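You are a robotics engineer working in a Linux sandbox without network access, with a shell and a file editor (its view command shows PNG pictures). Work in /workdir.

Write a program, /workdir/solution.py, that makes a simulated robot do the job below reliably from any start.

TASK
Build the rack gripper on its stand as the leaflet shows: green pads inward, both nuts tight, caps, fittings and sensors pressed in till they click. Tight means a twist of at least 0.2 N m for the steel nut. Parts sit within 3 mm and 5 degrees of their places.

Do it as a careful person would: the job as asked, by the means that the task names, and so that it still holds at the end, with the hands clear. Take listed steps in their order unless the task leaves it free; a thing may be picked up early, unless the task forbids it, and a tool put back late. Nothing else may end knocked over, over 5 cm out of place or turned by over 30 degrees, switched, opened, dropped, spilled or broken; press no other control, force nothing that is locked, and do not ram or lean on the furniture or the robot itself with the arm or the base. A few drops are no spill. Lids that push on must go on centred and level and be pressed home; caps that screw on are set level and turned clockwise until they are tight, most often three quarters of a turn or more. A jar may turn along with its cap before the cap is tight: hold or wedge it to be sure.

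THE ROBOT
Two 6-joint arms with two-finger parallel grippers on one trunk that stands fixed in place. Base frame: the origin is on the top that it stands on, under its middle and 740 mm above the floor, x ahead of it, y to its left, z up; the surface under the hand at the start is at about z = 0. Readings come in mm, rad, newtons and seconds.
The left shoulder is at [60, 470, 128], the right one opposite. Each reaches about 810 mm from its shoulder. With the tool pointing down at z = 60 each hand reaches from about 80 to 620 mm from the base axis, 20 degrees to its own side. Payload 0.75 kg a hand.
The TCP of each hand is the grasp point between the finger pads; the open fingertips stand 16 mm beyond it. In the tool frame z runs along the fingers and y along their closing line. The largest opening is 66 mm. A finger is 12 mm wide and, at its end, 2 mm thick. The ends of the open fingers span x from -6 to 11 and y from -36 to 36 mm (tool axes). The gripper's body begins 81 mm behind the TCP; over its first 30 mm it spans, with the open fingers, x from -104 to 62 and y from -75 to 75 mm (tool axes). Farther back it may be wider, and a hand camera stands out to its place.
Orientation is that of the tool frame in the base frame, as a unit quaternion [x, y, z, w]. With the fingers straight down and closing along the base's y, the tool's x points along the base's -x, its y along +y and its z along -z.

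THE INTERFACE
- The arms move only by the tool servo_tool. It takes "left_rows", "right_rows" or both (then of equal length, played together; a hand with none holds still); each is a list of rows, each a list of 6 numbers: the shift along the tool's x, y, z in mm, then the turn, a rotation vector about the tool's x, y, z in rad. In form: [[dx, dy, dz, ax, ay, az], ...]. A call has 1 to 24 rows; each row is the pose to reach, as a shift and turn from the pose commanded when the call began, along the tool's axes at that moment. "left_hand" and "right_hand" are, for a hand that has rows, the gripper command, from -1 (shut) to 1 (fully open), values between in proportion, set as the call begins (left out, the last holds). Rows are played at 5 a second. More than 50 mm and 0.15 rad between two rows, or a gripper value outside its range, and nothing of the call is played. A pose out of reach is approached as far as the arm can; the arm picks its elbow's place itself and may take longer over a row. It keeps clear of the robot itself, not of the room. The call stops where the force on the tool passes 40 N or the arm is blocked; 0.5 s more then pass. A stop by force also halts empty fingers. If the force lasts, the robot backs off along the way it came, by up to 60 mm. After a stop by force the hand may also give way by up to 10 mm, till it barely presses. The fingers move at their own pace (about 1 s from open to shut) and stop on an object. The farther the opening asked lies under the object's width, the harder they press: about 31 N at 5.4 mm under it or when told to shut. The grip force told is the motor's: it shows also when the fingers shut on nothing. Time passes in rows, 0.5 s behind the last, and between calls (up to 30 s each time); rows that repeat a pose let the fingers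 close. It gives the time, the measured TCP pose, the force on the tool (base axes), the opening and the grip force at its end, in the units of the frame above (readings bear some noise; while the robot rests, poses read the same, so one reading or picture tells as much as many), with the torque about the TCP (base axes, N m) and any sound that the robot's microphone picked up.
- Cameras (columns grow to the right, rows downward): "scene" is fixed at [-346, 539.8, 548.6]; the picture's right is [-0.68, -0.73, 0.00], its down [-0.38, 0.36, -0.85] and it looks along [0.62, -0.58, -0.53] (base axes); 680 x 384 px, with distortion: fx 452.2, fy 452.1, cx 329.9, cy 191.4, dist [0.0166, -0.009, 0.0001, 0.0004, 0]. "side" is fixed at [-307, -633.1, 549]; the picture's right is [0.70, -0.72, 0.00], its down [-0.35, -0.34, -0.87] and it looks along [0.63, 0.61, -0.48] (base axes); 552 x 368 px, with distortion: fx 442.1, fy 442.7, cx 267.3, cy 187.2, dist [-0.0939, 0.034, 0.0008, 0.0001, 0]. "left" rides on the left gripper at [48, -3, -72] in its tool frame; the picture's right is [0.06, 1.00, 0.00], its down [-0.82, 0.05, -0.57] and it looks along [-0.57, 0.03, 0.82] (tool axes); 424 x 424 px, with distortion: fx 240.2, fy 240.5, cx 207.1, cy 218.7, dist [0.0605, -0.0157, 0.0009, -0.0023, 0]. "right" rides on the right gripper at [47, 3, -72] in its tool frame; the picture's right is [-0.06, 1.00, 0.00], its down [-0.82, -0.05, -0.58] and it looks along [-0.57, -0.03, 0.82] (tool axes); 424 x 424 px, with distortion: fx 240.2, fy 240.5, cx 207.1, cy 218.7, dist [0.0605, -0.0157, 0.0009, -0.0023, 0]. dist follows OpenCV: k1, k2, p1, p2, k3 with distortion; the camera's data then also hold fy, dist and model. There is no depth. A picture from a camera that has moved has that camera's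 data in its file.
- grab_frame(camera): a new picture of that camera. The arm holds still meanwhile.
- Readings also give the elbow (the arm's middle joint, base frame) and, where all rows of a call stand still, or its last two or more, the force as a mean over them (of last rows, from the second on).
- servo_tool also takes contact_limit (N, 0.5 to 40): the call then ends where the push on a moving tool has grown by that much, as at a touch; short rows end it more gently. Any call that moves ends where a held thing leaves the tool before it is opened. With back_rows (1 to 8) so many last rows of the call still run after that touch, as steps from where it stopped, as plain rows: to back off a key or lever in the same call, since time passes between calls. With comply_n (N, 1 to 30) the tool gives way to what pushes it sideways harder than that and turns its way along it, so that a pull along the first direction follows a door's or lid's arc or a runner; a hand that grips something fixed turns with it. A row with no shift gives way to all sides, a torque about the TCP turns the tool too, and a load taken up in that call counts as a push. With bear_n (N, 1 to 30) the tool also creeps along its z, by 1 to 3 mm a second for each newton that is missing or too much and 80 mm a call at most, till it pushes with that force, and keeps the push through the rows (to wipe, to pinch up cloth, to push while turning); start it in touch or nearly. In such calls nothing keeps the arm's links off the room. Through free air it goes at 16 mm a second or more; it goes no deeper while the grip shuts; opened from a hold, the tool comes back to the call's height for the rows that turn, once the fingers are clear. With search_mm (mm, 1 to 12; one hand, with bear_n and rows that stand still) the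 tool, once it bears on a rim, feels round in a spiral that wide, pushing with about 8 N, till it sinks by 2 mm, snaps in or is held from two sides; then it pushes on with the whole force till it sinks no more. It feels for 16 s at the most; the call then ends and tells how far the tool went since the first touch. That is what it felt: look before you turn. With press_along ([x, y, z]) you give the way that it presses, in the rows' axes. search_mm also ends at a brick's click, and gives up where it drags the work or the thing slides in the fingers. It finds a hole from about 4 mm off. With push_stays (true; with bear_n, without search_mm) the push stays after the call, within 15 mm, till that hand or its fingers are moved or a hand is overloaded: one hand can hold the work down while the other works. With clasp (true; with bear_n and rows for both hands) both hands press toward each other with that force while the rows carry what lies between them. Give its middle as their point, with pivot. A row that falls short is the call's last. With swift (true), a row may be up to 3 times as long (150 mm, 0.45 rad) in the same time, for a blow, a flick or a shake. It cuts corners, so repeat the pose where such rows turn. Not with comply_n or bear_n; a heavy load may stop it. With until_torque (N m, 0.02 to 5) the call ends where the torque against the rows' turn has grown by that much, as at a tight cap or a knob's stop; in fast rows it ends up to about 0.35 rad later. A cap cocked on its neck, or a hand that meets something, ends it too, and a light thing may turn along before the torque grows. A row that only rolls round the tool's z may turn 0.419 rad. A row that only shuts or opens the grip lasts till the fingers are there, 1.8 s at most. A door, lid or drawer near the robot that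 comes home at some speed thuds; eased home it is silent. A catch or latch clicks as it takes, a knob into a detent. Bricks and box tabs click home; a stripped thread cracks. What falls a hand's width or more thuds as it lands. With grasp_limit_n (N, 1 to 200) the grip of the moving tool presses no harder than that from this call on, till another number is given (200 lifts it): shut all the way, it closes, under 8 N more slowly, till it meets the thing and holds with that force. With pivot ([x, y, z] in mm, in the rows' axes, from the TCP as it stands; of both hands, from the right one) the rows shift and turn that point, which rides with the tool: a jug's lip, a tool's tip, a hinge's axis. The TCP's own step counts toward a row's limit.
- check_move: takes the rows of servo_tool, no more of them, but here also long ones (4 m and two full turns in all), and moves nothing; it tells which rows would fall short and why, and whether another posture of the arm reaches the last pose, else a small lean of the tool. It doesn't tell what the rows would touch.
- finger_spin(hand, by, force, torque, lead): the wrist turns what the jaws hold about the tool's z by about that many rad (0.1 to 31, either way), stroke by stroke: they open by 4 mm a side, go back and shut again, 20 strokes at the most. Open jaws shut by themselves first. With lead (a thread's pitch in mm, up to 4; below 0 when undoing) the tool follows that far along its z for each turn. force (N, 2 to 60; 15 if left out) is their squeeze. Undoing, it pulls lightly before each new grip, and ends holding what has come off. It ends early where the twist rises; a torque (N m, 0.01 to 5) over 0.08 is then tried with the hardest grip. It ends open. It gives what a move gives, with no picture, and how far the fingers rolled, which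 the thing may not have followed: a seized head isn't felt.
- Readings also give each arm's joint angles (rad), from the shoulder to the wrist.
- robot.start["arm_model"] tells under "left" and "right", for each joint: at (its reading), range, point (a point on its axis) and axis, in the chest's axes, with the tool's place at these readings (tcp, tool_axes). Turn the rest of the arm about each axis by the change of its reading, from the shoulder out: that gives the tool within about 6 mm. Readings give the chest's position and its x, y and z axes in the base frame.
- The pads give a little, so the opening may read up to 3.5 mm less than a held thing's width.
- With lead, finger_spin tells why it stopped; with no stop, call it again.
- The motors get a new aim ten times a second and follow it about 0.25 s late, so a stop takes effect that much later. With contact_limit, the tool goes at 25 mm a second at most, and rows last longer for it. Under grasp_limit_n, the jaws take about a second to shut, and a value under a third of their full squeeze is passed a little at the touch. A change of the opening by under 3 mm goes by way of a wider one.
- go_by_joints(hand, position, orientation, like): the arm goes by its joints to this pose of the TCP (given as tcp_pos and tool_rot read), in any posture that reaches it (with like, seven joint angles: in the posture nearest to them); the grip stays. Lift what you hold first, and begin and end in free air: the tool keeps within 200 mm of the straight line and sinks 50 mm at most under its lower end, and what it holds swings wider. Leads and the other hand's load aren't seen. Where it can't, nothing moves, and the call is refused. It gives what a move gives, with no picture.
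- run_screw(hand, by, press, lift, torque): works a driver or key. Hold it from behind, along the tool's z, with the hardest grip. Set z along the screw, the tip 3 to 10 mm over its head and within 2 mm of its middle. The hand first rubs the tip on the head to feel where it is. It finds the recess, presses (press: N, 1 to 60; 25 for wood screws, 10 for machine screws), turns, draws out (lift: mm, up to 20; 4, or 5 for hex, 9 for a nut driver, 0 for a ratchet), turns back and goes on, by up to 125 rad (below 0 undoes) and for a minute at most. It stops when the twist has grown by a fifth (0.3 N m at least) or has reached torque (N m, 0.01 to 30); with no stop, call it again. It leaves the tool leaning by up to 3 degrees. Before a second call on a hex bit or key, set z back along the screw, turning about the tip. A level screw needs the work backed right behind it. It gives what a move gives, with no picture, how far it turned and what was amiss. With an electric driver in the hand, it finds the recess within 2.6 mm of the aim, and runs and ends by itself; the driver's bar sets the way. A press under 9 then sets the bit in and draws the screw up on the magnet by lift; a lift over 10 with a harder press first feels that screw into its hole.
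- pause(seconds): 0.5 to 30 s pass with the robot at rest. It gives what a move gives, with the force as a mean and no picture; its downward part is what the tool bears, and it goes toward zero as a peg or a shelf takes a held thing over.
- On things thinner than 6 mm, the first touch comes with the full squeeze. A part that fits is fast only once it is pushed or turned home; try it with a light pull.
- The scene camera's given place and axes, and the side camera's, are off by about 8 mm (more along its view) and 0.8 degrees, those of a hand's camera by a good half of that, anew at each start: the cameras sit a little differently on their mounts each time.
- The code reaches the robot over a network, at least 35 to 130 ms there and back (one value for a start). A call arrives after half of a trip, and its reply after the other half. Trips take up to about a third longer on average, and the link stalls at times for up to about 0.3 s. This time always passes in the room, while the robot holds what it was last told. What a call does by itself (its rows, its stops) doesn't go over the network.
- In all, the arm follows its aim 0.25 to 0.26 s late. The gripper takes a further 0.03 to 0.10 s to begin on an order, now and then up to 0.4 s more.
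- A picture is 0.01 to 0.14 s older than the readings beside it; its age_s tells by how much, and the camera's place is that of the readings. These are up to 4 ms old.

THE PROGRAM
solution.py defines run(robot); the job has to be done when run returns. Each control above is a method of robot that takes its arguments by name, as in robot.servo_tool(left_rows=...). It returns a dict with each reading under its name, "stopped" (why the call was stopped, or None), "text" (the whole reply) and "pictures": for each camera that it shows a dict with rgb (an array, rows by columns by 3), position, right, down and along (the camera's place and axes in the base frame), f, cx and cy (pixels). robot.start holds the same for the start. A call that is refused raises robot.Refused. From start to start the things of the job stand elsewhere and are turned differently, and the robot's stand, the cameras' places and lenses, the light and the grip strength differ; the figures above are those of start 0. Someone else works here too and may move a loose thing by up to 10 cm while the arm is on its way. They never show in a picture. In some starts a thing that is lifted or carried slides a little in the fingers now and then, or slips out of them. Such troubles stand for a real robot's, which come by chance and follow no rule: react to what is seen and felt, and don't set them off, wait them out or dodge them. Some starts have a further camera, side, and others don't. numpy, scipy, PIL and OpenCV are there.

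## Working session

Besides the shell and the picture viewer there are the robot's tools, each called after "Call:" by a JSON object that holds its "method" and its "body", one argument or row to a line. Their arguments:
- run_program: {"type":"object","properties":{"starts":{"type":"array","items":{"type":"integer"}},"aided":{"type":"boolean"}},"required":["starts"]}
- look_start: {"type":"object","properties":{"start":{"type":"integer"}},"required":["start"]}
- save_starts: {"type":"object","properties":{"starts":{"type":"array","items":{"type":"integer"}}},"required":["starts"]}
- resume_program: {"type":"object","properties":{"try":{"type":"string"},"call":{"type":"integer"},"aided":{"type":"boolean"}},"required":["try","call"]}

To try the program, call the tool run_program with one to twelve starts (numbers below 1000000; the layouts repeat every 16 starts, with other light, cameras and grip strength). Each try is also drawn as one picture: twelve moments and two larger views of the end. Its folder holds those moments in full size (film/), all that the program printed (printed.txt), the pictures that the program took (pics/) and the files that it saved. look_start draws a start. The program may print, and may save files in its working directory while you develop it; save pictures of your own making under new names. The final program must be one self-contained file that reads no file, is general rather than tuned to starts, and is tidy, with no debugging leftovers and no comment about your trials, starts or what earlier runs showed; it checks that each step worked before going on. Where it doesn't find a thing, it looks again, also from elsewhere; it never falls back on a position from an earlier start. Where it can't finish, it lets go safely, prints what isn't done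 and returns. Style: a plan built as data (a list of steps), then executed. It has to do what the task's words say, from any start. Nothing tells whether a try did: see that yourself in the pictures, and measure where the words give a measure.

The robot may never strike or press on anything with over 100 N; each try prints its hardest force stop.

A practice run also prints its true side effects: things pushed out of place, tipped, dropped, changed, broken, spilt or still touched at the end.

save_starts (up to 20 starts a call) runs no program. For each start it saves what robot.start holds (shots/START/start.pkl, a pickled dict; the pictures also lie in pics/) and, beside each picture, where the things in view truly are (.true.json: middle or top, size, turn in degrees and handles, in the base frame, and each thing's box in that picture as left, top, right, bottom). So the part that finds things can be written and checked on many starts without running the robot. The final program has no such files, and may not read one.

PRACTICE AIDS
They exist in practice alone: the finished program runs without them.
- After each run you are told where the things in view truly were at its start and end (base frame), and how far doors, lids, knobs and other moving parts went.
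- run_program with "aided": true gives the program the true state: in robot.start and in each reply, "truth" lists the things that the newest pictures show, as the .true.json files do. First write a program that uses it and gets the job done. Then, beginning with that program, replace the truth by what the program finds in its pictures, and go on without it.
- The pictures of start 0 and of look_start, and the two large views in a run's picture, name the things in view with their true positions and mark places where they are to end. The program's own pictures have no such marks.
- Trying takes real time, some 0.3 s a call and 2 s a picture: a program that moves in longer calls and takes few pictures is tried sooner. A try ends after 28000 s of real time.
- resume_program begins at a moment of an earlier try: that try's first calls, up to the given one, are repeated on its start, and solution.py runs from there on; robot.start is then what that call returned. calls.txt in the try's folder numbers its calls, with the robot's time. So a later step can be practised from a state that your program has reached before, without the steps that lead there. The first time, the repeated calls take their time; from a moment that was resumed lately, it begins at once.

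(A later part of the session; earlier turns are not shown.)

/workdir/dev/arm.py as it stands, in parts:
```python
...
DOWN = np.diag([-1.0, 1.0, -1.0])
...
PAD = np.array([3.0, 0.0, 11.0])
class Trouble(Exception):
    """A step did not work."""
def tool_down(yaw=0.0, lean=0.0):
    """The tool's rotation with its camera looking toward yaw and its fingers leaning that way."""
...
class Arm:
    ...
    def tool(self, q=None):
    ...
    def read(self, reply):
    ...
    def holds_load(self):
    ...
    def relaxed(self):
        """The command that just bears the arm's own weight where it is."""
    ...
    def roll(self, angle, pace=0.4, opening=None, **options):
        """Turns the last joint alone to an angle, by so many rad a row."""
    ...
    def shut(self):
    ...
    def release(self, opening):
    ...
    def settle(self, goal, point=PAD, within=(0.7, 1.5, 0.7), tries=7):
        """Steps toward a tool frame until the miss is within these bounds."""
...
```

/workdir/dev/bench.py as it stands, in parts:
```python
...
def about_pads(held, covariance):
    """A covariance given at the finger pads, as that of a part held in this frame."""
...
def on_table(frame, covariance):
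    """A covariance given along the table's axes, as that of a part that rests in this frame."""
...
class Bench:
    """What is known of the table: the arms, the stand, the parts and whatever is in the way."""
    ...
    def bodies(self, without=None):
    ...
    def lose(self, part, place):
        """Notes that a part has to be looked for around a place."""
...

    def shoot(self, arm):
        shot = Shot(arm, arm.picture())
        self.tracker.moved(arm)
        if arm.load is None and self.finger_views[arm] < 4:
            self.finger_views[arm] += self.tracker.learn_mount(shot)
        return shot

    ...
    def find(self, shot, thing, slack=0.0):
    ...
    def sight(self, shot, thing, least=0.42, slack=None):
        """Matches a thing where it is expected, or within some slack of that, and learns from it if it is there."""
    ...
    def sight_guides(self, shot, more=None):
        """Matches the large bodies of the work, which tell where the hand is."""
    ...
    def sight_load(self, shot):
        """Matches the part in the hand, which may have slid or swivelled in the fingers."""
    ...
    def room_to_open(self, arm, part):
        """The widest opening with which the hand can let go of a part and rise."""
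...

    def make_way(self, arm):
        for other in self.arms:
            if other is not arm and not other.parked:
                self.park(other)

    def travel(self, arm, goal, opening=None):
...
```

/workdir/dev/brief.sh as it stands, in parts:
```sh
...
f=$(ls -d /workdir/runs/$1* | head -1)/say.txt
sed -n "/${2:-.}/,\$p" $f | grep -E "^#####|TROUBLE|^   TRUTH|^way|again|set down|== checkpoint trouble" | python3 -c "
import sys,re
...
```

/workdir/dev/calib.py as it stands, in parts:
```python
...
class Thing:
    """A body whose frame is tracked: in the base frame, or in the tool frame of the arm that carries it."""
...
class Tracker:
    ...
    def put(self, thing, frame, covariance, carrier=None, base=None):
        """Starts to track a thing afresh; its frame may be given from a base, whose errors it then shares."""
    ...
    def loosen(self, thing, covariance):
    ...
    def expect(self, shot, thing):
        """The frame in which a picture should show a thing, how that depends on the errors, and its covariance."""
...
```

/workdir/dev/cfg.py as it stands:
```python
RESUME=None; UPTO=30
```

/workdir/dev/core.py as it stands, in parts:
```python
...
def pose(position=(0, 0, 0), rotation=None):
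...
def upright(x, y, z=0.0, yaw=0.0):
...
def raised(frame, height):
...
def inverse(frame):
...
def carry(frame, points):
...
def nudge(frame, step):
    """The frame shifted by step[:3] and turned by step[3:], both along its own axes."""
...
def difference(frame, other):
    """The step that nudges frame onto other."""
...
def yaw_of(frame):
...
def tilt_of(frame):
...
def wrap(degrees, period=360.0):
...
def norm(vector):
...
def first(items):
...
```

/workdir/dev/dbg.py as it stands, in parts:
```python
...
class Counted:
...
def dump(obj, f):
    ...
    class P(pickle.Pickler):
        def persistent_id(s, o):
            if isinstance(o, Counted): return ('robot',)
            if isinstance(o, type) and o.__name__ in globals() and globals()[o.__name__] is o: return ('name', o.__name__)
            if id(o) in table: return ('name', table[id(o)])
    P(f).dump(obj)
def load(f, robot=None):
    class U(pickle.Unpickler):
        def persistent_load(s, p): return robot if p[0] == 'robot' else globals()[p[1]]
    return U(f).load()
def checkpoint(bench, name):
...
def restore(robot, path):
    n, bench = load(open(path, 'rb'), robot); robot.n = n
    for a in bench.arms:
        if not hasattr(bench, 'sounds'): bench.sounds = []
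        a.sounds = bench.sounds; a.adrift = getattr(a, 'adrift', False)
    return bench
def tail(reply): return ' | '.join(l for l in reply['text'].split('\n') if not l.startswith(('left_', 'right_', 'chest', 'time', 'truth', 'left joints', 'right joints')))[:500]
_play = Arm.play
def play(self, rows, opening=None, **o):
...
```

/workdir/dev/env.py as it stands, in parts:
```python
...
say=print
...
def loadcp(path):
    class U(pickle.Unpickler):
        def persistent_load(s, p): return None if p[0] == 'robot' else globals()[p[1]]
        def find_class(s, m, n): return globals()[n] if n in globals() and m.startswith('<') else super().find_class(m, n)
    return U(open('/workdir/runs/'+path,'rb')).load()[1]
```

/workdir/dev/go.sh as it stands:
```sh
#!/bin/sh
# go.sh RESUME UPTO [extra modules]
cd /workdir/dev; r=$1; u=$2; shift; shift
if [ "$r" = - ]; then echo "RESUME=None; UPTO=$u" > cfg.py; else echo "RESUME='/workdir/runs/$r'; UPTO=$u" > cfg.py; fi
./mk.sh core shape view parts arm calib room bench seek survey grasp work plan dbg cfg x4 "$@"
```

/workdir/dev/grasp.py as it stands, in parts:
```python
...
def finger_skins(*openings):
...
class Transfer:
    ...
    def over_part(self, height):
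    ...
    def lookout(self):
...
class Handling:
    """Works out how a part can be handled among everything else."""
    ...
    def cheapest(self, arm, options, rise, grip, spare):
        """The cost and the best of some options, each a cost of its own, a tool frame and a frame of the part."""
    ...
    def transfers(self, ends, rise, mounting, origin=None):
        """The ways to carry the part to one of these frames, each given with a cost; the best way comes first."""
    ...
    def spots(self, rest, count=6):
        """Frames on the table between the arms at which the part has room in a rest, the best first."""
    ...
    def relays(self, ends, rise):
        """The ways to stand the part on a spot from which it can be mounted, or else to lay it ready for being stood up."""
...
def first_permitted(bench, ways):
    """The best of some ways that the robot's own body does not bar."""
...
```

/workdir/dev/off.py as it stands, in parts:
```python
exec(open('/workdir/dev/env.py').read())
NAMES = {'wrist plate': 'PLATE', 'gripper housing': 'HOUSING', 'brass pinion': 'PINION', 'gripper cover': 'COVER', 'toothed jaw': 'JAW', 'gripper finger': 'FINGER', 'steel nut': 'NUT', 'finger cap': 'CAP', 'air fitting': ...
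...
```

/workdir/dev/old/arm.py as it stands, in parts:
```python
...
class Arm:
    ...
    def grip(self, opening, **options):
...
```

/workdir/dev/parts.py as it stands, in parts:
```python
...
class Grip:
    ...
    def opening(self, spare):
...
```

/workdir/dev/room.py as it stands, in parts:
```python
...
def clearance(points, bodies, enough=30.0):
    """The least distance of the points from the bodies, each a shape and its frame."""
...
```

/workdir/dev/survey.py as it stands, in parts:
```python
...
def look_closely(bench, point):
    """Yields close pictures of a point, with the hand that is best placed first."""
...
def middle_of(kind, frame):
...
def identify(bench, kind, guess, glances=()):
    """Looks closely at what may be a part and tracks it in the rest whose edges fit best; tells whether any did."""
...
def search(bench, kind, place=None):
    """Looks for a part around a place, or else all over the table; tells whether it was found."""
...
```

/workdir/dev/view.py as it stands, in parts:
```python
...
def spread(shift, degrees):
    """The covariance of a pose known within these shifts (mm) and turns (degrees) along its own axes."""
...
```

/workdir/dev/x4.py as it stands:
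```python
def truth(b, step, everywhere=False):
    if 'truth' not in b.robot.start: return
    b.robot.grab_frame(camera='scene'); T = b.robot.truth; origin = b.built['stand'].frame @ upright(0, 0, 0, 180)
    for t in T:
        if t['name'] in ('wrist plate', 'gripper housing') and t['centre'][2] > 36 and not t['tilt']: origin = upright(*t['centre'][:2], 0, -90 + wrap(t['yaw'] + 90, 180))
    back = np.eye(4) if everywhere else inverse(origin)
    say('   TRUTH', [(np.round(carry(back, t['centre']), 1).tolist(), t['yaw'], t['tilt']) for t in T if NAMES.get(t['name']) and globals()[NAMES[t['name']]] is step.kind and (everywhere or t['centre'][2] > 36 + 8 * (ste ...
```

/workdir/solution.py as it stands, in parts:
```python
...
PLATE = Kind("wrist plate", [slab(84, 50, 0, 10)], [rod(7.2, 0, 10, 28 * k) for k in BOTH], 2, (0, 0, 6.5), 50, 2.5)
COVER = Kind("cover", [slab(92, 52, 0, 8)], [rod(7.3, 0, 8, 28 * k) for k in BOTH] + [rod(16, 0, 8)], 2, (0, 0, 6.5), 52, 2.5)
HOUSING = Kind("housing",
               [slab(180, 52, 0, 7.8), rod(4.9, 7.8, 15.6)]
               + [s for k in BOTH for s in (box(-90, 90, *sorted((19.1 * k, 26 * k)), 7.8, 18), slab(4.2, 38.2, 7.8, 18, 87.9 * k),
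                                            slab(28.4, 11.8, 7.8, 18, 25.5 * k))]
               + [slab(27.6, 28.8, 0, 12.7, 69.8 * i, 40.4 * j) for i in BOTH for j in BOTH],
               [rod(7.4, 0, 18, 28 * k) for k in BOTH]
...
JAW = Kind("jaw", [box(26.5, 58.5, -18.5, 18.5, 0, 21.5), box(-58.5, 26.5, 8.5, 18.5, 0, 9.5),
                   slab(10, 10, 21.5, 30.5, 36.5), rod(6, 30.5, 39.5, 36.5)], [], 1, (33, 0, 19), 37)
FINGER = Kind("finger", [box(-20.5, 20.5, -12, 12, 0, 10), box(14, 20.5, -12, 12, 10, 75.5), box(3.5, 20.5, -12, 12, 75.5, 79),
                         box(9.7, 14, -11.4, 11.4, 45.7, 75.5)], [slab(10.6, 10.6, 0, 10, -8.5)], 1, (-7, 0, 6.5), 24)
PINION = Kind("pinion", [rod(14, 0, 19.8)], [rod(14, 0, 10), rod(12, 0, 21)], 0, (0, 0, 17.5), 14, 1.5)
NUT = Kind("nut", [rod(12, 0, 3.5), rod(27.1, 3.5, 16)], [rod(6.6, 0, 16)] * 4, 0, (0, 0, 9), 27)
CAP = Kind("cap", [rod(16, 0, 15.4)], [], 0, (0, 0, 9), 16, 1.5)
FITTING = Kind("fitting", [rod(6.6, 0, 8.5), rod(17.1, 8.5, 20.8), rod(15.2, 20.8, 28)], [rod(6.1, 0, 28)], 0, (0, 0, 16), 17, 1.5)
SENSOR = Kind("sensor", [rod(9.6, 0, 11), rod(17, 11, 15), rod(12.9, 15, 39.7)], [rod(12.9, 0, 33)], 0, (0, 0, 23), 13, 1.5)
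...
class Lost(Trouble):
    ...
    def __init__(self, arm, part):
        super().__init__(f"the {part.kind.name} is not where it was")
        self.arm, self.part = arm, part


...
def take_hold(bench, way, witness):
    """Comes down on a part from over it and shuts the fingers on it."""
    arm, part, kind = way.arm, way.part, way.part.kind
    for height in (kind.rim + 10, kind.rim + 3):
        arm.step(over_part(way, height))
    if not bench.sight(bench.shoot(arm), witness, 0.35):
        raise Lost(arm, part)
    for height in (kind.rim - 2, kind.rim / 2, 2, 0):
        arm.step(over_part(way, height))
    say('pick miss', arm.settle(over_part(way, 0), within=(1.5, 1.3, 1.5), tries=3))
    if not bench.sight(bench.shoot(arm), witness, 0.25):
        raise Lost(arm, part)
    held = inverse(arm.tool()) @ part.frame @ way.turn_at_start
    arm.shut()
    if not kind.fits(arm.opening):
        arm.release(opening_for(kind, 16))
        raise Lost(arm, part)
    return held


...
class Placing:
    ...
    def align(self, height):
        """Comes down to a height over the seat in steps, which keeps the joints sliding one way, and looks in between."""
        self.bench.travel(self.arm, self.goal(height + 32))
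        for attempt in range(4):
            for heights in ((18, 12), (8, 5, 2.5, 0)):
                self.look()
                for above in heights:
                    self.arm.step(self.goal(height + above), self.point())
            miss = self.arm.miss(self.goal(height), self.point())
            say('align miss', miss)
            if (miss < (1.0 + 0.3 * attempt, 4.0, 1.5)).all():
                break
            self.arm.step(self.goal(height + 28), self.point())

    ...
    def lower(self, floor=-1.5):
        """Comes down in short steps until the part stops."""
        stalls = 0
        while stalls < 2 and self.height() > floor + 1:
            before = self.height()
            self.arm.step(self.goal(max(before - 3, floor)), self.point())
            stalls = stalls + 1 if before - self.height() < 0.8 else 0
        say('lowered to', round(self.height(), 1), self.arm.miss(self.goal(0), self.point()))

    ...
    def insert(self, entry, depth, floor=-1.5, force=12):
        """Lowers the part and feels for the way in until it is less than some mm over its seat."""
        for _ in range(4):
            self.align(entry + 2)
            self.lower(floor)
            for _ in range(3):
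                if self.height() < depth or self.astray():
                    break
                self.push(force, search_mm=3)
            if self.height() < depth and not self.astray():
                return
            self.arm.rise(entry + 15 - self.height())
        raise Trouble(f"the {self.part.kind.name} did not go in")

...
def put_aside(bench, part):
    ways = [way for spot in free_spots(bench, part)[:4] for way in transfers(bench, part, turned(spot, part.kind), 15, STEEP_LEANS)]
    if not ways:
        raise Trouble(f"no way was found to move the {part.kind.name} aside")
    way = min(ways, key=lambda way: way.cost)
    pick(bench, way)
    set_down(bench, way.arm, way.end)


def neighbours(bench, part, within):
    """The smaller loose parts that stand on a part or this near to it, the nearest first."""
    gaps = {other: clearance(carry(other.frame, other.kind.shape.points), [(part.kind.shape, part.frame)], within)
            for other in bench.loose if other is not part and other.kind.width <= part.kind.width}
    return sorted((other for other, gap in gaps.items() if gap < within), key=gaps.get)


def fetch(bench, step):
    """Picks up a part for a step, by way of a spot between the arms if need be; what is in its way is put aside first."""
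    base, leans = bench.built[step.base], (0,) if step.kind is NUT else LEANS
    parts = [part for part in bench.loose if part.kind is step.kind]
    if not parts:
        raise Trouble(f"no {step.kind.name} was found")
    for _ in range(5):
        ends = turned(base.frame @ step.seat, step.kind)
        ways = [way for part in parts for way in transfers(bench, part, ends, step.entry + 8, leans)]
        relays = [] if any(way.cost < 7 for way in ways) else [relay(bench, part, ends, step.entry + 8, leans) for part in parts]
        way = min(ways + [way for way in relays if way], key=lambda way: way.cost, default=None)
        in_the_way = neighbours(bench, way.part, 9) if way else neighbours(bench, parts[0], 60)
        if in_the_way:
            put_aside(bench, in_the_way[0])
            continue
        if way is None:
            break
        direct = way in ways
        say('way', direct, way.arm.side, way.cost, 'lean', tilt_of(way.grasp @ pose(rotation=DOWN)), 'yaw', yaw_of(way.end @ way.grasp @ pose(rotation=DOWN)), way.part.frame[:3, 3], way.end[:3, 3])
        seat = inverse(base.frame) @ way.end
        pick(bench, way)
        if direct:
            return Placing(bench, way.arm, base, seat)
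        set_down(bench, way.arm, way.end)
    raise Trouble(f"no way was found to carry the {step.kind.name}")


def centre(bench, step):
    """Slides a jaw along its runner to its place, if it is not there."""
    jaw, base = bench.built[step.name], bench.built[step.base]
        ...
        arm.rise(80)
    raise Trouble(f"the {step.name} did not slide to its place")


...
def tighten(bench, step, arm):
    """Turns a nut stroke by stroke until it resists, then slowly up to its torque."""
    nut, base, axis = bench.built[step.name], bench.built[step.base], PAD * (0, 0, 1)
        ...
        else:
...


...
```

```bash
cd /workdir/dev; cat > work.py <<'EOF'


# ---------------------------------------------------------------- picking and placing

LYING = spread((1.0, 1.0, 0.2), (0.05, 0.05, 1.0))
SEATED = spread((0.5, 0.5, 0.3), (0.3, 0.3, 0.6))
ANYHOW = spread((2, 2, 3), 3)
RIGID = spread(0.2, 0.3)


def downward(arm):
    return (-arm.tool()[2, :3]).tolist()


def missing(bench, part):
    """Notes that a part is not where it was, and gives the trouble to raise."""
    bench.lose(part, middle_of(part.kind, part.frame))
    return Trouble(f"the {part.kind.name} is not where it was")


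def hover(bench, way, witness, doubt):
    """Brings the open hand over a part; tells whether it sees a witness of its place: the part itself, or one fixed on it."""
    bench.travel(way.arm, way.lookout(), way.grip.opening(16))
    shot = bench.shoot(way.arm)
    bench.sight_guides(shot)
    bench.tracker.loosen(witness, doubt)
    if not bench.sight(shot, witness, 0.35):
        return False
    for other in bench.loose:
        if other is not way.part and norm(other.frame[:2, 3] - way.part.frame[:2, 3]) < 90:
            bench.sight(shot, other, 0.5)
    return True


def take_hold(bench, way, witness):
    """Comes down on a part and shuts the fingers on it; gives its frame in the tool's, or None if it was not there."""
    arm, part = way.arm, way.part
    rim = min(carry(part.frame, part.kind.shape.points)[:, 2].max() - carry(way.over_part(0), PAD)[2], 16) + 10
    for height in (rim + 10, rim + 3):
        arm.step(way.over_part(height))
    if not bench.sight(bench.shoot(arm), witness, 0.35):
        return None
    for height in (rim - 2, rim / 2, 2, 0):
        arm.step(way.over_part(height))
    say('pick miss', arm.settle(way.over_part(0), within=(1.5, 1.3, 1.5), tries=3))
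    if not bench.sight(bench.shoot(arm), witness, 0.25):
        return None
    held, arm.grip = inverse(arm.tool()) @ part.frame @ way.turn_at_start, way.grip
    arm.shut()
    if arm.holds_load():
        return held
    arm.release(way.grip.opening(16))
    return None


def pick(bench, way):
    """Picks up a loose part and measures how it sits in the fingers, which have centred it between them."""
    arm, part = way.arm, way.part
    held = take_hold(bench, way, part) if hover(bench, way, part, on_table(part.frame, LYING)) else None
    if held is None:
        raise missing(bench, part)
    slip = difference(pose(PAD), held @ way.grasp @ pose(PAD))
    held = nudge(pose(PAD), slip * (1, 0, 1, 0, 1, 0)) @ pose(-PAD) @ inverse(way.grasp)
    bench.tracker.put(part, held, about_pads(held, spread((0.6, 0.3, 0.8), (0.6, 1.0, 0.6))), carrier=arm)
    arm.load = part
    arm.step(raised(arm.tool(), 30))
    bench.sight_load(bench.shoot(arm))


class Placing:
    """Brings the part in a hand onto a seat that is given from a base, or onto the table."""

    def __init__(self, bench, arm, base, seat):
        self.bench, self.arm, self.part, self.base, self.seat = bench, arm, arm.load, base, seat
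        up, pinch = seat[2, :3], arm.grip.pinch
        self.foot = pinch - (pinch @ up - (self.part.kind.shape.points @ up).min()) * up

    def goal(self, height):
        return raised(self.base.frame @ self.seat if self.base else self.seat, height) @ inverse(self.part.frame)

    def point(self):
        return carry(self.part.frame, self.foot)

    def height(self):
        return (carry(self.arm.tool(), self.point()) - carry(self.goal(0), self.point()))[2]

    def step(self, height):
        self.arm.step(self.goal(height), self.point())

    def look(self):
        """Measures the part in the hand and its seat anew; tells whether the part was seen."""
        shot = self.bench.shoot(self.arm)
        seen = self.bench.sight_load(shot)
        if self.base and self.base.kind in (JAW, FINGER):
            self.bench.tracker.loosen(self.base, spread((1, 0.3, 0.1), (0.1, 0.3, 0.3)))
        self.bench.sight_guides(shot, self.base)
        return seen

    def check_hold(self, planned):
        """Makes sure that the hand still has room at the seat if the part has slid from its planned frame in the fingers."""
        slide = difference(planned @ pose(self.arm.grip.pinch), self.part.frame @ pose(self.arm.grip.pinch))
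        if norm(slide[:3]) > 4 or np.degrees(norm(slide[3:])) > 4:
            say('   SLID', slide * (1, 1, 1, 57, 57, 57))
            if Handling(self.bench, self.part).cheapest(self.arm, [(0, self.goal(0), None)], 15, self.arm.grip, 8)[0] == np.inf:
                raise Trouble(f"the {self.part.kind.name} has slid too far in the fingers")

    def align(self, height, planned):
        """Comes down to a height over the seat in steps, which keeps the joints sliding one way, and looks in between."""
        self.check_hold(planned)
        self.bench.travel(self.arm, self.goal(height + 32))
        for attempt in range(4):
            for heights in ((18, 12), (8, 5, 2.5, 0)):
                if not (self.look() or self.look()):
                    raise Trouble(f"the {self.part.kind.name} is not seen in the fingers")
                self.check_hold(planned)
                for above in heights:
                    self.step(height + above)
            miss = self.arm.miss(self.goal(height), self.point())
            say('align miss', miss)
            if (miss < (1.0 + 0.3 * attempt, 4.0, 1.5)).all():
                break
            self.step(height + 28)

    def push(self, force, rows=3, **options):
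        self.arm.play([self.arm.aim] * rows, bear_n=force, press_along=downward(self.arm), **options)
        say('push at', round(self.height(), 1), self.arm.miss(self.goal(0), self.point()))

    def lower(self, floor, stride=3.0, patience=2):
        """Comes down in short steps until the part has stopped so many times in a row, or nearly to a floor."""
        stalls = 0
        while stalls < patience and self.height() > floor + 1:
            before = self.height()
            self.step(max(before - stride, floor))
            stalls = stalls + 1 if before - self.height() < 0.8 else 0
        say('lowered to', round(self.height(), 1), self.arm.miss(self.goal(0), self.point()))

    def astray(self):
        across, _, turned_off = self.arm.miss(self.goal(0), self.point())
        return across > 4.5 or turned_off > 4.5

    def insert(self, planned, entry, depth, force, floor=-1.5):
        """Lowers the part and feels for the way in until it is less than some mm over its seat."""
        for _ in range(4):
            self.align(entry + 2, planned)
            self.lower(floor)
            for _ in range(3):
                if self.height() < depth or self.astray():
                    break
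                self.push(force, search_mm=3)
            if self.height() < depth and not self.astray():
                return
            self.arm.rise(entry + 15 - self.height())
        raise Trouble(f"the {self.part.kind.name} did not go in")

    def let_go(self, doubt, height=0.0):
        arm, part = self.arm, self.part
        opening, arm.load = self.bench.room_to_open(arm, part), None
        self.bench.tracker.put(part, raised(self.seat, height), doubt, base=self.base)
        arm.release(opening)
        arm.rise(max(part.kind.height + 15, 50))


def set_down(bench, arm, frame):
    """Sets the part in a hand on the table, eases the arm before the fingers open, and sees that the part stays."""
    placing, part = Placing(bench, arm, None, frame), arm.load
    bench.travel(arm, placing.goal(35))
    placing.look()
    for height in (20, 12, 7):
        placing.step(height)
    placing.lower(3)
    placing.lower(-3.5, 2.0, 1)
    arm.play([arm.relaxed()] * 3)
    arm.load = None
    arm.release(arm.grip.opening(5))
    placing.let_go(on_table(frame, spread((2, 2, 0.2), (0.05, 0.05, 2))))
    seen = bench.sight(bench.shoot(arm), part)
    say('   set down', seen); truth(bench, part, True)
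    if not seen:
        raise missing(bench, part)


def carry_to_spot(bench, way):
    """Carries a part to a spot on the table; one that was turned over on the way is identified anew."""
    part, turned_over = way.part, abs(tilt_of(way.part.frame) - tilt_of(way.end)) > 45
    pick(bench, way)
    Placing(bench, way.arm, None, way.end).check_hold(inverse(way.grasp))
    set_down(bench, way.arm, way.end)
    if turned_over and not part.kind.repeats:
        bench.loose.remove(part)
        identify(bench, part.kind, part.frame)


def put_aside(bench, part):
    handling = Handling(bench, part)
    way = first_permitted(bench, handling.transfers(handling.spots(part.kind.on_table(part.frame[:3, :3]), 4), 15, False))
    if way is None:
        raise Trouble(f"no way was found to move the {part.kind.name} aside")
    carry_to_spot(bench, way)


def put_back(bench, arm):
    """Sets the part in a hand on the table in whichever rest the hand can reach, upright if it can."""
    handling, part = Handling(bench, arm.load), arm.load
    options = [(cost + 20 * (index > 0), end @ inverse(part.frame), end) for index, rest in enumerate(part.kind.rests)
               for cost, end in handling.ends(handling.spots(rest))]
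    end = handling.cheapest(arm, options, 15, arm.grip, 8)[2]
    if end is None:
        spot = handling.spots(pose())[0][1]
        end = pose(spot[:3, 3]) @ part.kind.on_table(tool_down(-70 * np.sign(arm.shoulder[1])) @ part.frame[:3, :3])
    set_down(bench, arm, end)


def neighbours(bench, part, within):
    """The smaller loose parts that stand on a part or this near to it, the nearest first."""
    gaps = {other: clearance(carry(other.frame, other.kind.shape.points), [(part.kind.shape, part.frame)], within)
            for other in bench.loose if other is not part and other.kind.grips[0].width <= part.kind.grips[0].width}
    return sorted((other for other, gap in gaps.items() if gap < within), key=gaps.get)


def fetch(bench, step):
    """Picks up a part for a step, by way of a spot between the arms if need be; what is in its way is put aside first."""
    base, rise = bench.built[step.base], step.entry + 8
    for _ in range(7):
        if not any(part.kind is step.kind for part in bench.loose) and not search(bench, step.kind):
            raise Trouble(f"no {step.kind.name} was found")
        parts, ends = [part for part in bench.loose if part.kind is step.kind], [(0, base.frame @ step.seat)]
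        direct = [way for part in parts if tilt_of(part.frame) < 45 for way in Handling(bench, part).transfers(ends, rise, True)]
        way = (first_permitted(bench, [way for way in direct if way.cost < 7])
               or first_permitted(bench, direct + [way for part in parts for way in Handling(bench, part).relays(ends, rise)]))
        in_the_way = neighbours(bench, way.part, 5) if way else neighbours(bench, parts[0], 60)
        if way: say('way', way in direct, way.arm.side, way.cost, 'lean', tilt_of(way.grasp @ pose(rotation=DOWN)), 'yaw', yaw_of(way.end @ way.grasp @ pose(rotation=DOWN)), way.part.frame[:3, 3], way.end[:3, 3], [o.kind.name for o in in_the_way])
        if in_the_way:
            put_aside(bench, in_the_way[0])
        elif way in direct:
            seat = inverse(base.frame) @ way.end
            pick(bench, way)
            return Placing(bench, way.arm, base, seat), inverse(way.grasp)
        elif way:
            carry_to_spot(bench, way)
        else:
            break
    raise Trouble(f"no way was found to carry the {step.kind.name}")


# ---------------------------------------------------------------- the actions

ROLL_RANGE = 2.85
FINGER_SEAT = upright(45, 0, 21.5)
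CAP_SEAT = upright(-8.5, 0, 10)


def on_its_seat(bench, part, shots):
    """Tells whether one of some pictures shows a mounted part within a few mm and degrees of where it should be."""
    for shot in shots:
        match = max((bench.find(shot, part, slack) for slack in (0.0, ANYHOW)), key=lambda match: match.score)
        off = np.abs(difference(bench.tracker.expect(shot, part)[0], match.frame)) * (1, 1, 1, 1, 1, part.kind.repeats > 0)
        say('   CHECK', round(match.score, 2), match.count, off * (1, 1, 1, 57, 57, 57))
        if match.count > 25 and match.score > 0.36 and (off < (5, 3.5, 4, 0.14, 0.14, 0.14)).all():
            bench.sight(shot, part)
            return True
    return False


def review(bench, name, shots=()):
    """Makes sure that a mounted part sits on its seat; if it does not, it counts as lost."""
    part = bench.built[name]
    middle = middle_of(part.kind, part.frame)
    if not on_its_seat(bench, part, chain(shots, islice(look_closely(bench, middle), 3))):
        bench.take_back(name)
        bench.lost.append((part.kind, middle))
        raise Trouble(f"the {name} is not on its seat")


def finish(bench, step, placing, doubt=SEATED, height=0.0):
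    bench.loose.remove(placing.part)
    bench.built[step.name] = placing.part
    placing.let_go(doubt, height)
    shot = bench.shoot(placing.arm)
    bench.sight_guides(shot)
    review(bench, step.name, [shot])


def mount(bench, step):
    placing, planned = fetch(bench, step)
    placing.insert(planned, step.entry, 3.2 if step.kind is COVER else 4.5, 8 if step.kind is FINGER else 12)
    finish(bench, step, placing)


def best_hold(bench, name):
    """The best way to take hold of a mounted part where it is, rather with the arm that is already there."""
    part = bench.built[name]
    ways = Handling(bench, part).transfers([(0, part.frame)], 15, True)
    if not ways:
        raise Trouble(f"no way was found to take hold of the {name}")
    return min(ways, key=lambda way: way.cost + 2 * way.arm.parked)


def centre(bench, step):
    """Slides a jaw along its runner to its place, if it is not there."""
    jaw, base = bench.built[step.name], bench.built[step.base]
    finger, cap = (step.name.replace("jaw", name) for name in ("finger", "cap"))
    witness = finger if finger in bench.built else step.name

    def take_along():
        if finger in bench.built:
            bench.tracker.put(bench.built[finger], FINGER_SEAT, RIGID, base=jaw)
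            bench.tracker.put(bench.built[cap], CAP_SEAT, RIGID, base=bench.built[finger])

    for _ in range(5):
        way = best_hold(bench, step.name)
        if not hover(bench, way, bench.built[witness], spread((2.5, 0.3, 0.1), (0.1, 0.1, 0.5))):
            review(bench, witness)
        seen = bench.built[witness].frame @ (inverse(FINGER_SEAT) if witness == finger else pose())
        arm, off = way.arm, carry(inverse(base.frame @ step.seat), seen[:3, 3])[0]
        say('jaw off', off, way.arm.side, way.cost); truth(bench, step)
        bench.tracker.put(jaw, step.seat @ pose((off, 0, 0)), SEATED, base=base)
        take_along()
        if abs(off) < 1.4:
            return
        bench.travel(arm, way.lookout(), way.grip.opening(16))
        held = take_hold(bench, way, bench.built[witness])
        if held is None:
            continue
        for _ in range(5):
            seat = base.frame @ step.seat
            off = carry(inverse(seat), (arm.tool() @ held)[:3, 3])[0]
            say('  off', off)
            if abs(off) < 0.7:
                break
            arm.step(pose(-off * seat[:3, 0]) @ arm.tool())
        bench.tracker.put(jaw, step.seat @ pose((off, 0, 0)), SEATED, base=base)
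        take_along()
        arm.release(bench.room_to_open(arm, jaw))
        arm.rise(80)
    raise Trouble(f"the {step.name} did not slide to its place")


def start_on_its_stud(bench, step):
    placing, planned = fetch(bench, step)
    placing.insert(planned, step.entry, 7.7, 6, 6.0)
    finish(bench, step, placing, spread((0.5, 0.5, 2), 0.5), 6.0)


def tighten(bench, step):
    """Turns a nut stroke by stroke until it resists, then slowly up to its torque."""
    nut, base, way, axis = bench.built[step.name], bench.built[step.base], best_hold(bench, step.name), PAD * (0, 0, 1)
    arm, resists = way.arm, False

    def goal(height):
        return pose(carry(base.frame @ step.seat, (0, 0, height)), tool_down(yaw_of(arm.tool() @ pose(rotation=DOWN)))) @ pose(-axis)

    bench.travel(arm, way.over_part(50))
    for _ in range(16):
        arm.roll(-ROLL_RANGE, opening=way.grip.opening(11))
        shot = bench.shoot(arm)
        bench.sight(shot, base)
        bench.tracker.loosen(nut, spread((0.1, 0.1, 1.5), 0.1))
        bench.sight(shot, nut)
        gap = carry(inverse(base.frame @ step.seat), nut.frame[:3, 3])[2]
        say('nut gap', gap)
        for height in (30, 22, 16, 12):
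            arm.step(goal(max(gap, 0) + height), axis)
        say(arm.settle(goal(max(gap, 0) + 11), axis, (1.5, 2.0, 2.0), 3))
        arm.shut()
        if resists:
            stopped = not arm.roll(arm.aim[5] + 1.0, 0.045, until_torque=0.3)
        else:
            stopped = not arm.roll(ROLL_RANGE, until_torque=0.15)
        say('   M', arm.torque, 'q5', arm.joints[5], 'axis', carry(arm.tool(), axis))
        arm.release(way.grip.opening(7))
        arm.rise(30)
        if stopped and resists and gap < 2:
            return
        resists = stopped
    raise Trouble(f"the {step.name} did not get tight")


def clicked(bench):
    return bench.sounds[-1:] not in ([], ["pop"])


def plug_in(bench, step):
    """Feels a part into its socket lightly, and pushes it in once it is there."""
    placing, planned = fetch(bench, step)
    bench.sounds.clear()
    placing.insert(planned, step.entry, 3.5, 8)
    if not clicked(bench):
        placing.push(25, rows=10)
    finish(bench, step, placing)


def press_home(bench, step):
    """Presses on a part with the shut fingertips, unless it has clicked and stayed in."""
    part = bench.built[step.name]
    for force in (20, 24, 28):
        if clicked(bench):
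            return
        way = best_hold(bench, step.name)
        if not hover(bench, way, part, RIGID):
            review(bench, step.name)
        arm, rotation = way.arm, way.over_part(0)[:3, :3]
        tip = np.array([3.5 - 3 * np.clip(6 * rotation[2, 0], -1, 1), 0, 16])
        arm.shut()
        for height in (25, 16, 10, 6, 4):
            arm.step(pose(carry(part.frame, (0, 0, part.kind.height + height)), rotation) @ pose(-tip), tip)
        arm.play([arm.aim] * 12, bear_n=force, press_along=downward(arm))
        arm.rise(50)
    if not clicked(bench):
        raise Trouble(f"the {step.name} did not click")
EOF
cat > plan.py <<'EOF'


# ---------------------------------------------------------------- the plan

TROUBLES_PER_STEP = 6


class Step:
    """An action on a part whose seat is given from a base and which starts to enter that seat so many mm above it."""

    def __init__(self, action, name=None, kind=None, base=None, seat=None, entry=0.0):
        self.action, self.name, self.kind, self.base, self.seat, self.entry = action, name, kind, base, seat, entry

    def __str__(self):
        return self.action.__name__.replace("_", " ") + (f": {self.name}" if self.name else "")


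def both(actions, kind, base, seat, entry=0.0):
    return [Step(action, f"{end} {kind.name}", kind, base.format(end), seat(k), entry)
            for end, k in (("left", -1), ("right", 1)) for action in actions]


def jaw_seat(k):
    return upright(23.5 * k, 0, 8, 90 - 90 * k)


PLAN = [Step(find_stand),
        Step(survey),
        Step(mount, "wrist plate", PLATE, "stand", upright(0, 0, 34), 46),
        Step(mount, "housing", HOUSING, "stand", upright(0, 0, 44, 180), 36),
        Step(mount, "pinion", PINION, "housing", upright(0, 0, 8), 8),
        *both([mount], JAW, "housing", jaw_seat, 10),
        *both([centre], JAW, "housing", jaw_seat),
        Step(mount, "cover", COVER, "stand", upright(0, 0, 62), 18),
        *both([start_on_its_stud, tighten], NUT, "stand", lambda k: upright(-28 * k, 0, 70), 10),
        *both([mount], FINGER, "{} jaw", lambda k: FINGER_SEAT, 19.5),
        *both([plug_in, press_home], CAP, "{} finger", lambda k: CAP_SEAT, 9.5),
        *both([centre], JAW, "housing", jaw_seat),
        *both([plug_in, press_home], FITTING, "housing", lambda k: upright(70 * k, -42, 4), 8.5),
        *both([plug_in, press_home], SENSOR, "housing", lambda k: upright(70 * k, 42, 2), 11)]


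def empty_hands(bench):
    """Sets down whatever a hand still holds, and notes where a part has left it."""
    for arm in bench.arms:
        if arm.load and arm.holds_load():
            put_back(bench, arm)
        elif arm.load:
            part, arm.load = arm.load, None
            bench.lose(part, carry(arm.tool(), PAD))


def restore_order(bench, step):
    """After a trouble: empties the hands, looks for lost parts and sees that a finger still stands ready for its cap."""
    empty_hands(bench)
    while bench.lost:
        search(bench, *bench.lost.pop())
    if step.kind is CAP and step.name not in bench.built:
        review(bench, step.base)


def withdraw(bench):
    """Leaves the work with empty hands, as far as the arms can."""
    for action in [empty_hands] * 2 + [Bench.make_way] * 2:
        try:
            action(bench)
        except (Trouble, bench.robot.Refused) as trouble:
            print(f"While withdrawing: {trouble}")


def run(robot):
    robot = Counted(robot)
    bench = restore(robot, RESUME) if RESUME else Bench(robot)
    troubles, in_order = Counter(), True
    while pending := [step for step in PLAN[:UPTO] if step not in bench.done]:
        step = pending[0]
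        say('#####', step)
        try:
            if in_order:
                step.action(bench, step)
                bench.done.append(step)
                truth(bench, step); checkpoint(bench, str(step)); bench.glances = None
            else:
                restore_order(bench, step)
            in_order = True
        except (Trouble, robot.Refused) as trouble:
            print(f"{step}: {trouble}")
            say('TROUBLE', trouble); truth(bench, step, True); checkpoint(bench, 'trouble')
            troubles[step] += 1
            in_order = False
            if troubles[step] == TROUBLES_PER_STEP:
                break
    withdraw(bench)
    print("Not done: " + ", ".join(map(str, pending)) if pending else "The gripper is built.")
EOF
python3 - <<'EOF'
s=open('bench.py').read()
s=s.replace('''    def shoot(self, arm):
''','''    def take_back(self, name):
        """Counts a part as not mounted, and the steps on it as not done."""
        del self.built[name]
        self.done = [step for step in self.done if step.name != name]

    def shoot(self, arm):
''')
s=s.replace('''    def make_way(self, arm):
        for other''','''    def make_way(self, arm=None):
        """Parks all arms but this one."""
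        for other''')
open('bench.py','w').write(s)
s=open('dbg.py').read()
s=s.replace("""            if id(o) in table:""","""            if isinstance(o, Step): return ('step', PLAN.index(o))
            if id(o) in table:""")
s=s.replace("return robot if p[0] == 'robot' else globals()[p[1]]","return robot if p[0] == 'robot' else PLAN[p[1]] if p[0] == 'step' else globals()[p[1]]")
a=s.index("    for a in bench.arms:\n        if not hasattr"); b=s.index("    return bench\n")
s=s[:a]+s[b:]
open('dbg.py','w').write(s)
s=open('env.py').read()
s=s.replace("return None if p[0] == 'robot' else globals()[p[1]]","return None if p[0] == 'robot' else PLAN[p[1]] if p[0] == 'step' else globals()[p[1]]")
s=s.replace("    return U(open('/workdir/runs/'+path,'rb')).load()[1]","""    b=U(open('/workdir/runs/'+path,'rb')).load()[1]
    if not hasattr(b,'trunk'):
        b.trunk=b.fixtures[:4]; b.lost=[]; b.done=[]
        for a in b.arms: a.grip=None
    return b""")
open('env.py','w').write(s)
s=open('x4.py').read()
s=s.replace("if 'truth' not in b.robot.start: return","if 'truth' not in b.robot.start or step.kind is None: return")
open('x4.py','w').write(s)
EOF
./go.sh - 40 && cd .. && python3 dev/lint.py; cat > dev/t10.py <<'EOF'
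exec(open('/workdir/dev/env.py').read())
def show(w): return f"{w.arm.side[0]} c{w.cost:.1f} g{w.part.kind.grips.index(w.grip)} lean {180-tilt_of(w.over_part(0)):.0f}->{180-tilt_of(w.end@w.grasp):.0f} end {w.end[:2,3].round()} t{tilt_of(w.end):.0f}"
for cp,name in (('027_start117/cp_851.pkl','right finger'),('027_start120/cp_820.pkl','right finger'),('027_start119/cp_527.pkl','right jaw'),('027_start121/cp_580.pkl','right nut'),('027_start122/cp_351.pkl','right jaw')):
    b=loadcp(cp); step=[s for s in PLAN if s.name==name][0]; print(cp, list(b.built))
    for p in b.loose:
        if p.kind is step.kind:
            t=time.time(); ends=[(0,b.built[step.base].frame@step.seat)]; h=Handling(b,p)
            d=h.transfers(ends,step.entry+8,True); t1=time.time(); r=sorted(h.relays(ends,step.entry+8),key=lambda w:w.cost)
            print(' ',p.frame[:3,3],f'{t1-t:.1f}s',[show(w) for w in d[:1]],f'{time.time()-t1:.1f}s',len(r),[show(w) for w in r[:2]])
EOF
python3 dev/t10.py
```

```text
2063 /workdir/solution.py
unused __getattr__
unused __str__
unused persistent_id
unused persistent_load
unused run
027_start117/cp_851.pkl ['stand', 'wrist plate', 'housing', 'pinion', 'left jaw', 'right jaw', 'cover', 'left nut', 'right nut', 'left finger']
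  [ 538.11 -179.69    0.07] 0.0s [] 7.7s 14 ['r c12.9 g1 lean 20->20 end [150. -40.] t0', 'r c13.0 g1 lean 20->20 end [150. -40.] t0']
027_start120/cp_820.pkl ['stand', 'wrist plate', 'housing', 'pinion', 'left jaw', 'right jaw', 'cover', 'left nut', 'right nut', 'left finger']
  [ 503.15 -492.54    0.  ] 0.1s ['r c5.8 g0 lean 10->10 end [360. -80.] t0'] 9.4s 51 ['r c9.0 g1 lean 0->0 end [150. -40.] t0', 'r c9.0 g2 lean 0->0 end [150. -40.] t0']
027_start119/cp_527.pkl ['stand', 'wrist plate', 'housing', 'pinion', 'left jaw']
  [ 581.38 -256.2     0.  ] 0.0s [] 9.6s 11 ['r c9.4 g1 lean 10->10 end [ 190. -100.] t0', 'r c10.1 g1 lean 20->20 end [ 190. -100.] t0']
027_start121/cp_580.pkl ['stand', 'wrist plate', 'housing', 'pinion', 'left jaw', 'right jaw', 'cover', 'left nut']
  [ 154.75 -380.64   -0.06] 0.2s ['r c11.6 g0 lean 0->0 end [311.  11.] t0'] 5.3s 8 ['r c13.0 g0 lean 10->10 end [150.  40.] t0', 'r c13.4 g0 lean 20->20 end [130. -20.] t0']
027_start122/cp_351.pkl ['stand', 'wrist plate', 'housing', 'pinion', 'left jaw']
  [  -5.72 -100.86    0.  ] 0.0s [] 5.3s 31 ['r c12.1 g1 lean 10->10 end [110. 100.] t0', 'r c14.2 g1 lean 30->30 end [110. 200.] t0']
```

```bash
cd /workdir/dev; grep "== checkpoint" ../runs/027_start113/say.txt | cut -c15-70 | tr '\n' ';'; cat > t13.py <<'EOF'
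exec(open('/workdir/dev/env.py').read())
def show(w): return f"{w.arm.side[0]} c{w.cost:.1f} g{w.part.kind.grips.index(w.grip)} lean {180-tilt_of(w.end@w.grasp):.0f} yaw {wrap(yaw_of(w.end@w.grasp@pose(rotation=DOWN))-yaw_of(b.built['housing'].frame)):.0f}"
b=loadcp('027_start113/cp_896.pkl' if len(sys.argv)<2 else sys.argv[1]); print(list(b.built))
S=b.built['stand'].frame.copy()
for sx,sy in ((265,-10),(365,-10),(365,40),(265,40)):
  sh=pose((sx-b.built['stand'].frame[0,3],sy-b.built['stand'].frame[1,3],0))
  for t in b.built.values(): t.frame=sh@t.frame
  b.fixtures=b.fixtures[:4]+[(s,sh@f) for s,f in b.fixtures[4:]]
  print(sx,sy)
  for step in PLAN:
    if step.action is plug_in:
        p=Thing(step.kind); p.frame=upright(140,0); b.loose=[p]
        d=Handling(b,p).transfers([(0,b.built[step.base].frame@step.seat)],step.entry+8,True)
        w=d[0]; tool=w.end@w.grasp; cl=clearance(carry(tool,finger_skins(w.grip.width-1)[finger_skins(w.grip.width-1)[:,2]<0]),b.bodies(p))
        print('  ',step.name,[show(w) for w in d[:3]],round(cl,1))
EOF
n=$(grep "== checkpoint mount the right finger" ../runs/027_start113/say.txt | awk '{print $8}'); echo $n; python3 t13.py 027_start113/cp_$n.pkl
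```

```text
survey call 109 time 185.1;mount the wrist plate call 163 time 271.3;mount the housing call 205 time 323.0;mount the pinion call 258 time 390.0;mount the left jaw call 299 time 444.3;mount the right jaw call 361 time 517.8;centre the left jaw call 387 time 550.5;centre the right jaw call 393 time 560.7;mount the cover call 437 time 624.1;screw on the left nut call 585 time 837.0;screw on the right nut call 735 time 1051.7;mount the left finger call 822 time 1169.3;mount the right finger call 901 time 1283.0;press in the left cap call 940 time 1337.8;press in the right cap call 988 time 1423.2;centre the left jaw call 994 time 1435.2;trouble call 999 time 1444.7;trouble call 1003 time 1448.9;trouble call 1007 time 1453.2;trouble call 1011 time 1457.4;trouble call 1015 time 1461.7;centre the right jaw call 1016 time 1461.7;trouble call 1082 time 1552.8;press in the left fitting call 1154 time 1650.6;press in the right fitting call 1213 time 1732.8;press in the left sensor call 1282 time 1858.2;press in the right sensor call 1342 time 1936.0;901
['stand', 'wrist plate', 'housing', 'pinion', 'left jaw', 'right jaw', 'cover', 'left nut', 'right nut', 'left finger', 'right finger']
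265 -10
   left cap ['r c6.3 g0 lean 20 yaw -179', 'l c7.1 g0 lean 20 yaw -179', 'r c7.6 g0 lean 25 yaw -179'] 7.1
   right cap ['l c6.1 g0 lean 20 yaw 0', 'r c7.3 g0 lean 20 yaw 0', 'l c7.5 g0 lean 25 yaw 0'] 7.1
   left fitting ['l c3.1 g0 lean 10 yaw 105', 'r c3.3 g0 lean 10 yaw 105', 'l c5.0 g0 lean 20 yaw 90'] 13.9
   right fitting ['r c3.2 g0 lean 10 yaw 90', 'l c4.8 g0 lean 10 yaw 60', 'r c5.1 g0 lean 0 yaw 75'] 14.4
   left sensor ['l c2.7 g0 lean 10 yaw -105', 'l c4.1 g0 lean 0 yaw -105', 'l c4.8 g0 lean 20 yaw -105'] 16.5
   right sensor ['r c3.0 g0 lean 10 yaw -75', 'r c5.0 g0 lean 20 yaw -105', 'r c5.5 g0 lean 20 yaw 90'] 15.9
365 -10
   left cap ['r c7.6 g0 lean 25 yaw -179', 'r c7.9 g0 lean 20 yaw -179', 'l c12.4 g0 lean 20 yaw 166'] 11.4
   right cap ['l c8.8 g0 lean 25 yaw 0', 'r c9.9 g0 lean 20 yaw 0', 'l c10.0 g0 lean 20 yaw 0'] 11.4
   left fitting ['l c3.1 g0 lean 10 yaw 105', 'l c5.0 g0 lean 20 yaw 90', 'r c5.3 g0 lean 20 yaw 120'] 13.9
   right fitting ['r c3.2 g0 lean 10 yaw 90', 'r c5.1 g0 lean 0 yaw 75', 'r c5.2 g0 lean 20 yaw 105'] 14.4
   left sensor ['l c4.3 g0 lean 0 yaw -105', 'l c4.7 g0 lean 10 yaw -75', 'l c5.5 g0 lean 20 yaw 135'] 7.0
   right sensor ['r c4.2 g0 lean 10 yaw -105', 'r c5.9 g0 lean 0 yaw -75', 'r c5.9 g0 lean 20 yaw -120'] 7.4
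365 40
   left cap ['l c6.3 g0 lean 20 yaw -179', 'l c8.6 g0 lean 25 yaw 166', 'r c12.8 g0 lean 25 yaw 166'] 7.1
   right cap ['l c6.1 g0 lean 20 yaw 0', 'l c7.3 g0 lean 25 yaw 0'] 7.1
   left fitting ['l c3.1 g0 lean 10 yaw 105', 'l c5.0 g0 lean 20 yaw 90', 'l c6.3 g0 lean 20 yaw -90'] 13.9
   right fitting ['r c3.2 g0 lean 10 yaw 90', 'l c3.4 g0 lean 10 yaw 60', 'l c5.0 g0 lean 20 yaw 90'] 14.4
   left sensor ['l c2.7 g0 lean 10 yaw -90', 'l c4.5 g0 lean 0 yaw -105', 'l c4.8 g0 lean 20 yaw -75'] 15.0
   right sensor ['l c8.5 g0 lean 20 yaw 165', 'r c8.6 g0 lean 20 yaw 45', 'l c8.8 g0 lean 30 yaw 165'] 10.2
265 40
   left cap ['l c7.0 g0 lean 20 yaw -179', 'r c7.5 g0 lean 20 yaw -179', 'r c7.6 g0 lean 25 yaw -179'] 7.1
   right cap ['l c6.1 g0 lean 20 yaw 0', 'l c7.5 g0 lean 25 yaw 0', 'r c10.3 g0 lean 20 yaw 15'] 7.1
   left fitting ['l c3.1 g0 lean 10 yaw 105', 'l c5.0 g0 lean 20 yaw 90', 'r c5.8 g0 lean 20 yaw 135'] 13.9
   right fitting ['l c3.0 g0 lean 10 yaw 90', 'r c3.2 g0 lean 10 yaw 90', 'l c4.9 g0 lean 0 yaw 75'] 14.4
   left sensor ['l c2.7 g0 lean 10 yaw -90', 'l c4.1 g0 lean 0 yaw -105', 'l c4.8 g0 lean 20 yaw -90'] 15.0
   right sensor ['r c3.0 g0 lean 10 yaw -75', 'r c5.0 g0 lean 20 yaw -105', 'l c5.0 g0 lean 10 yaw -45'] 15.9
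```

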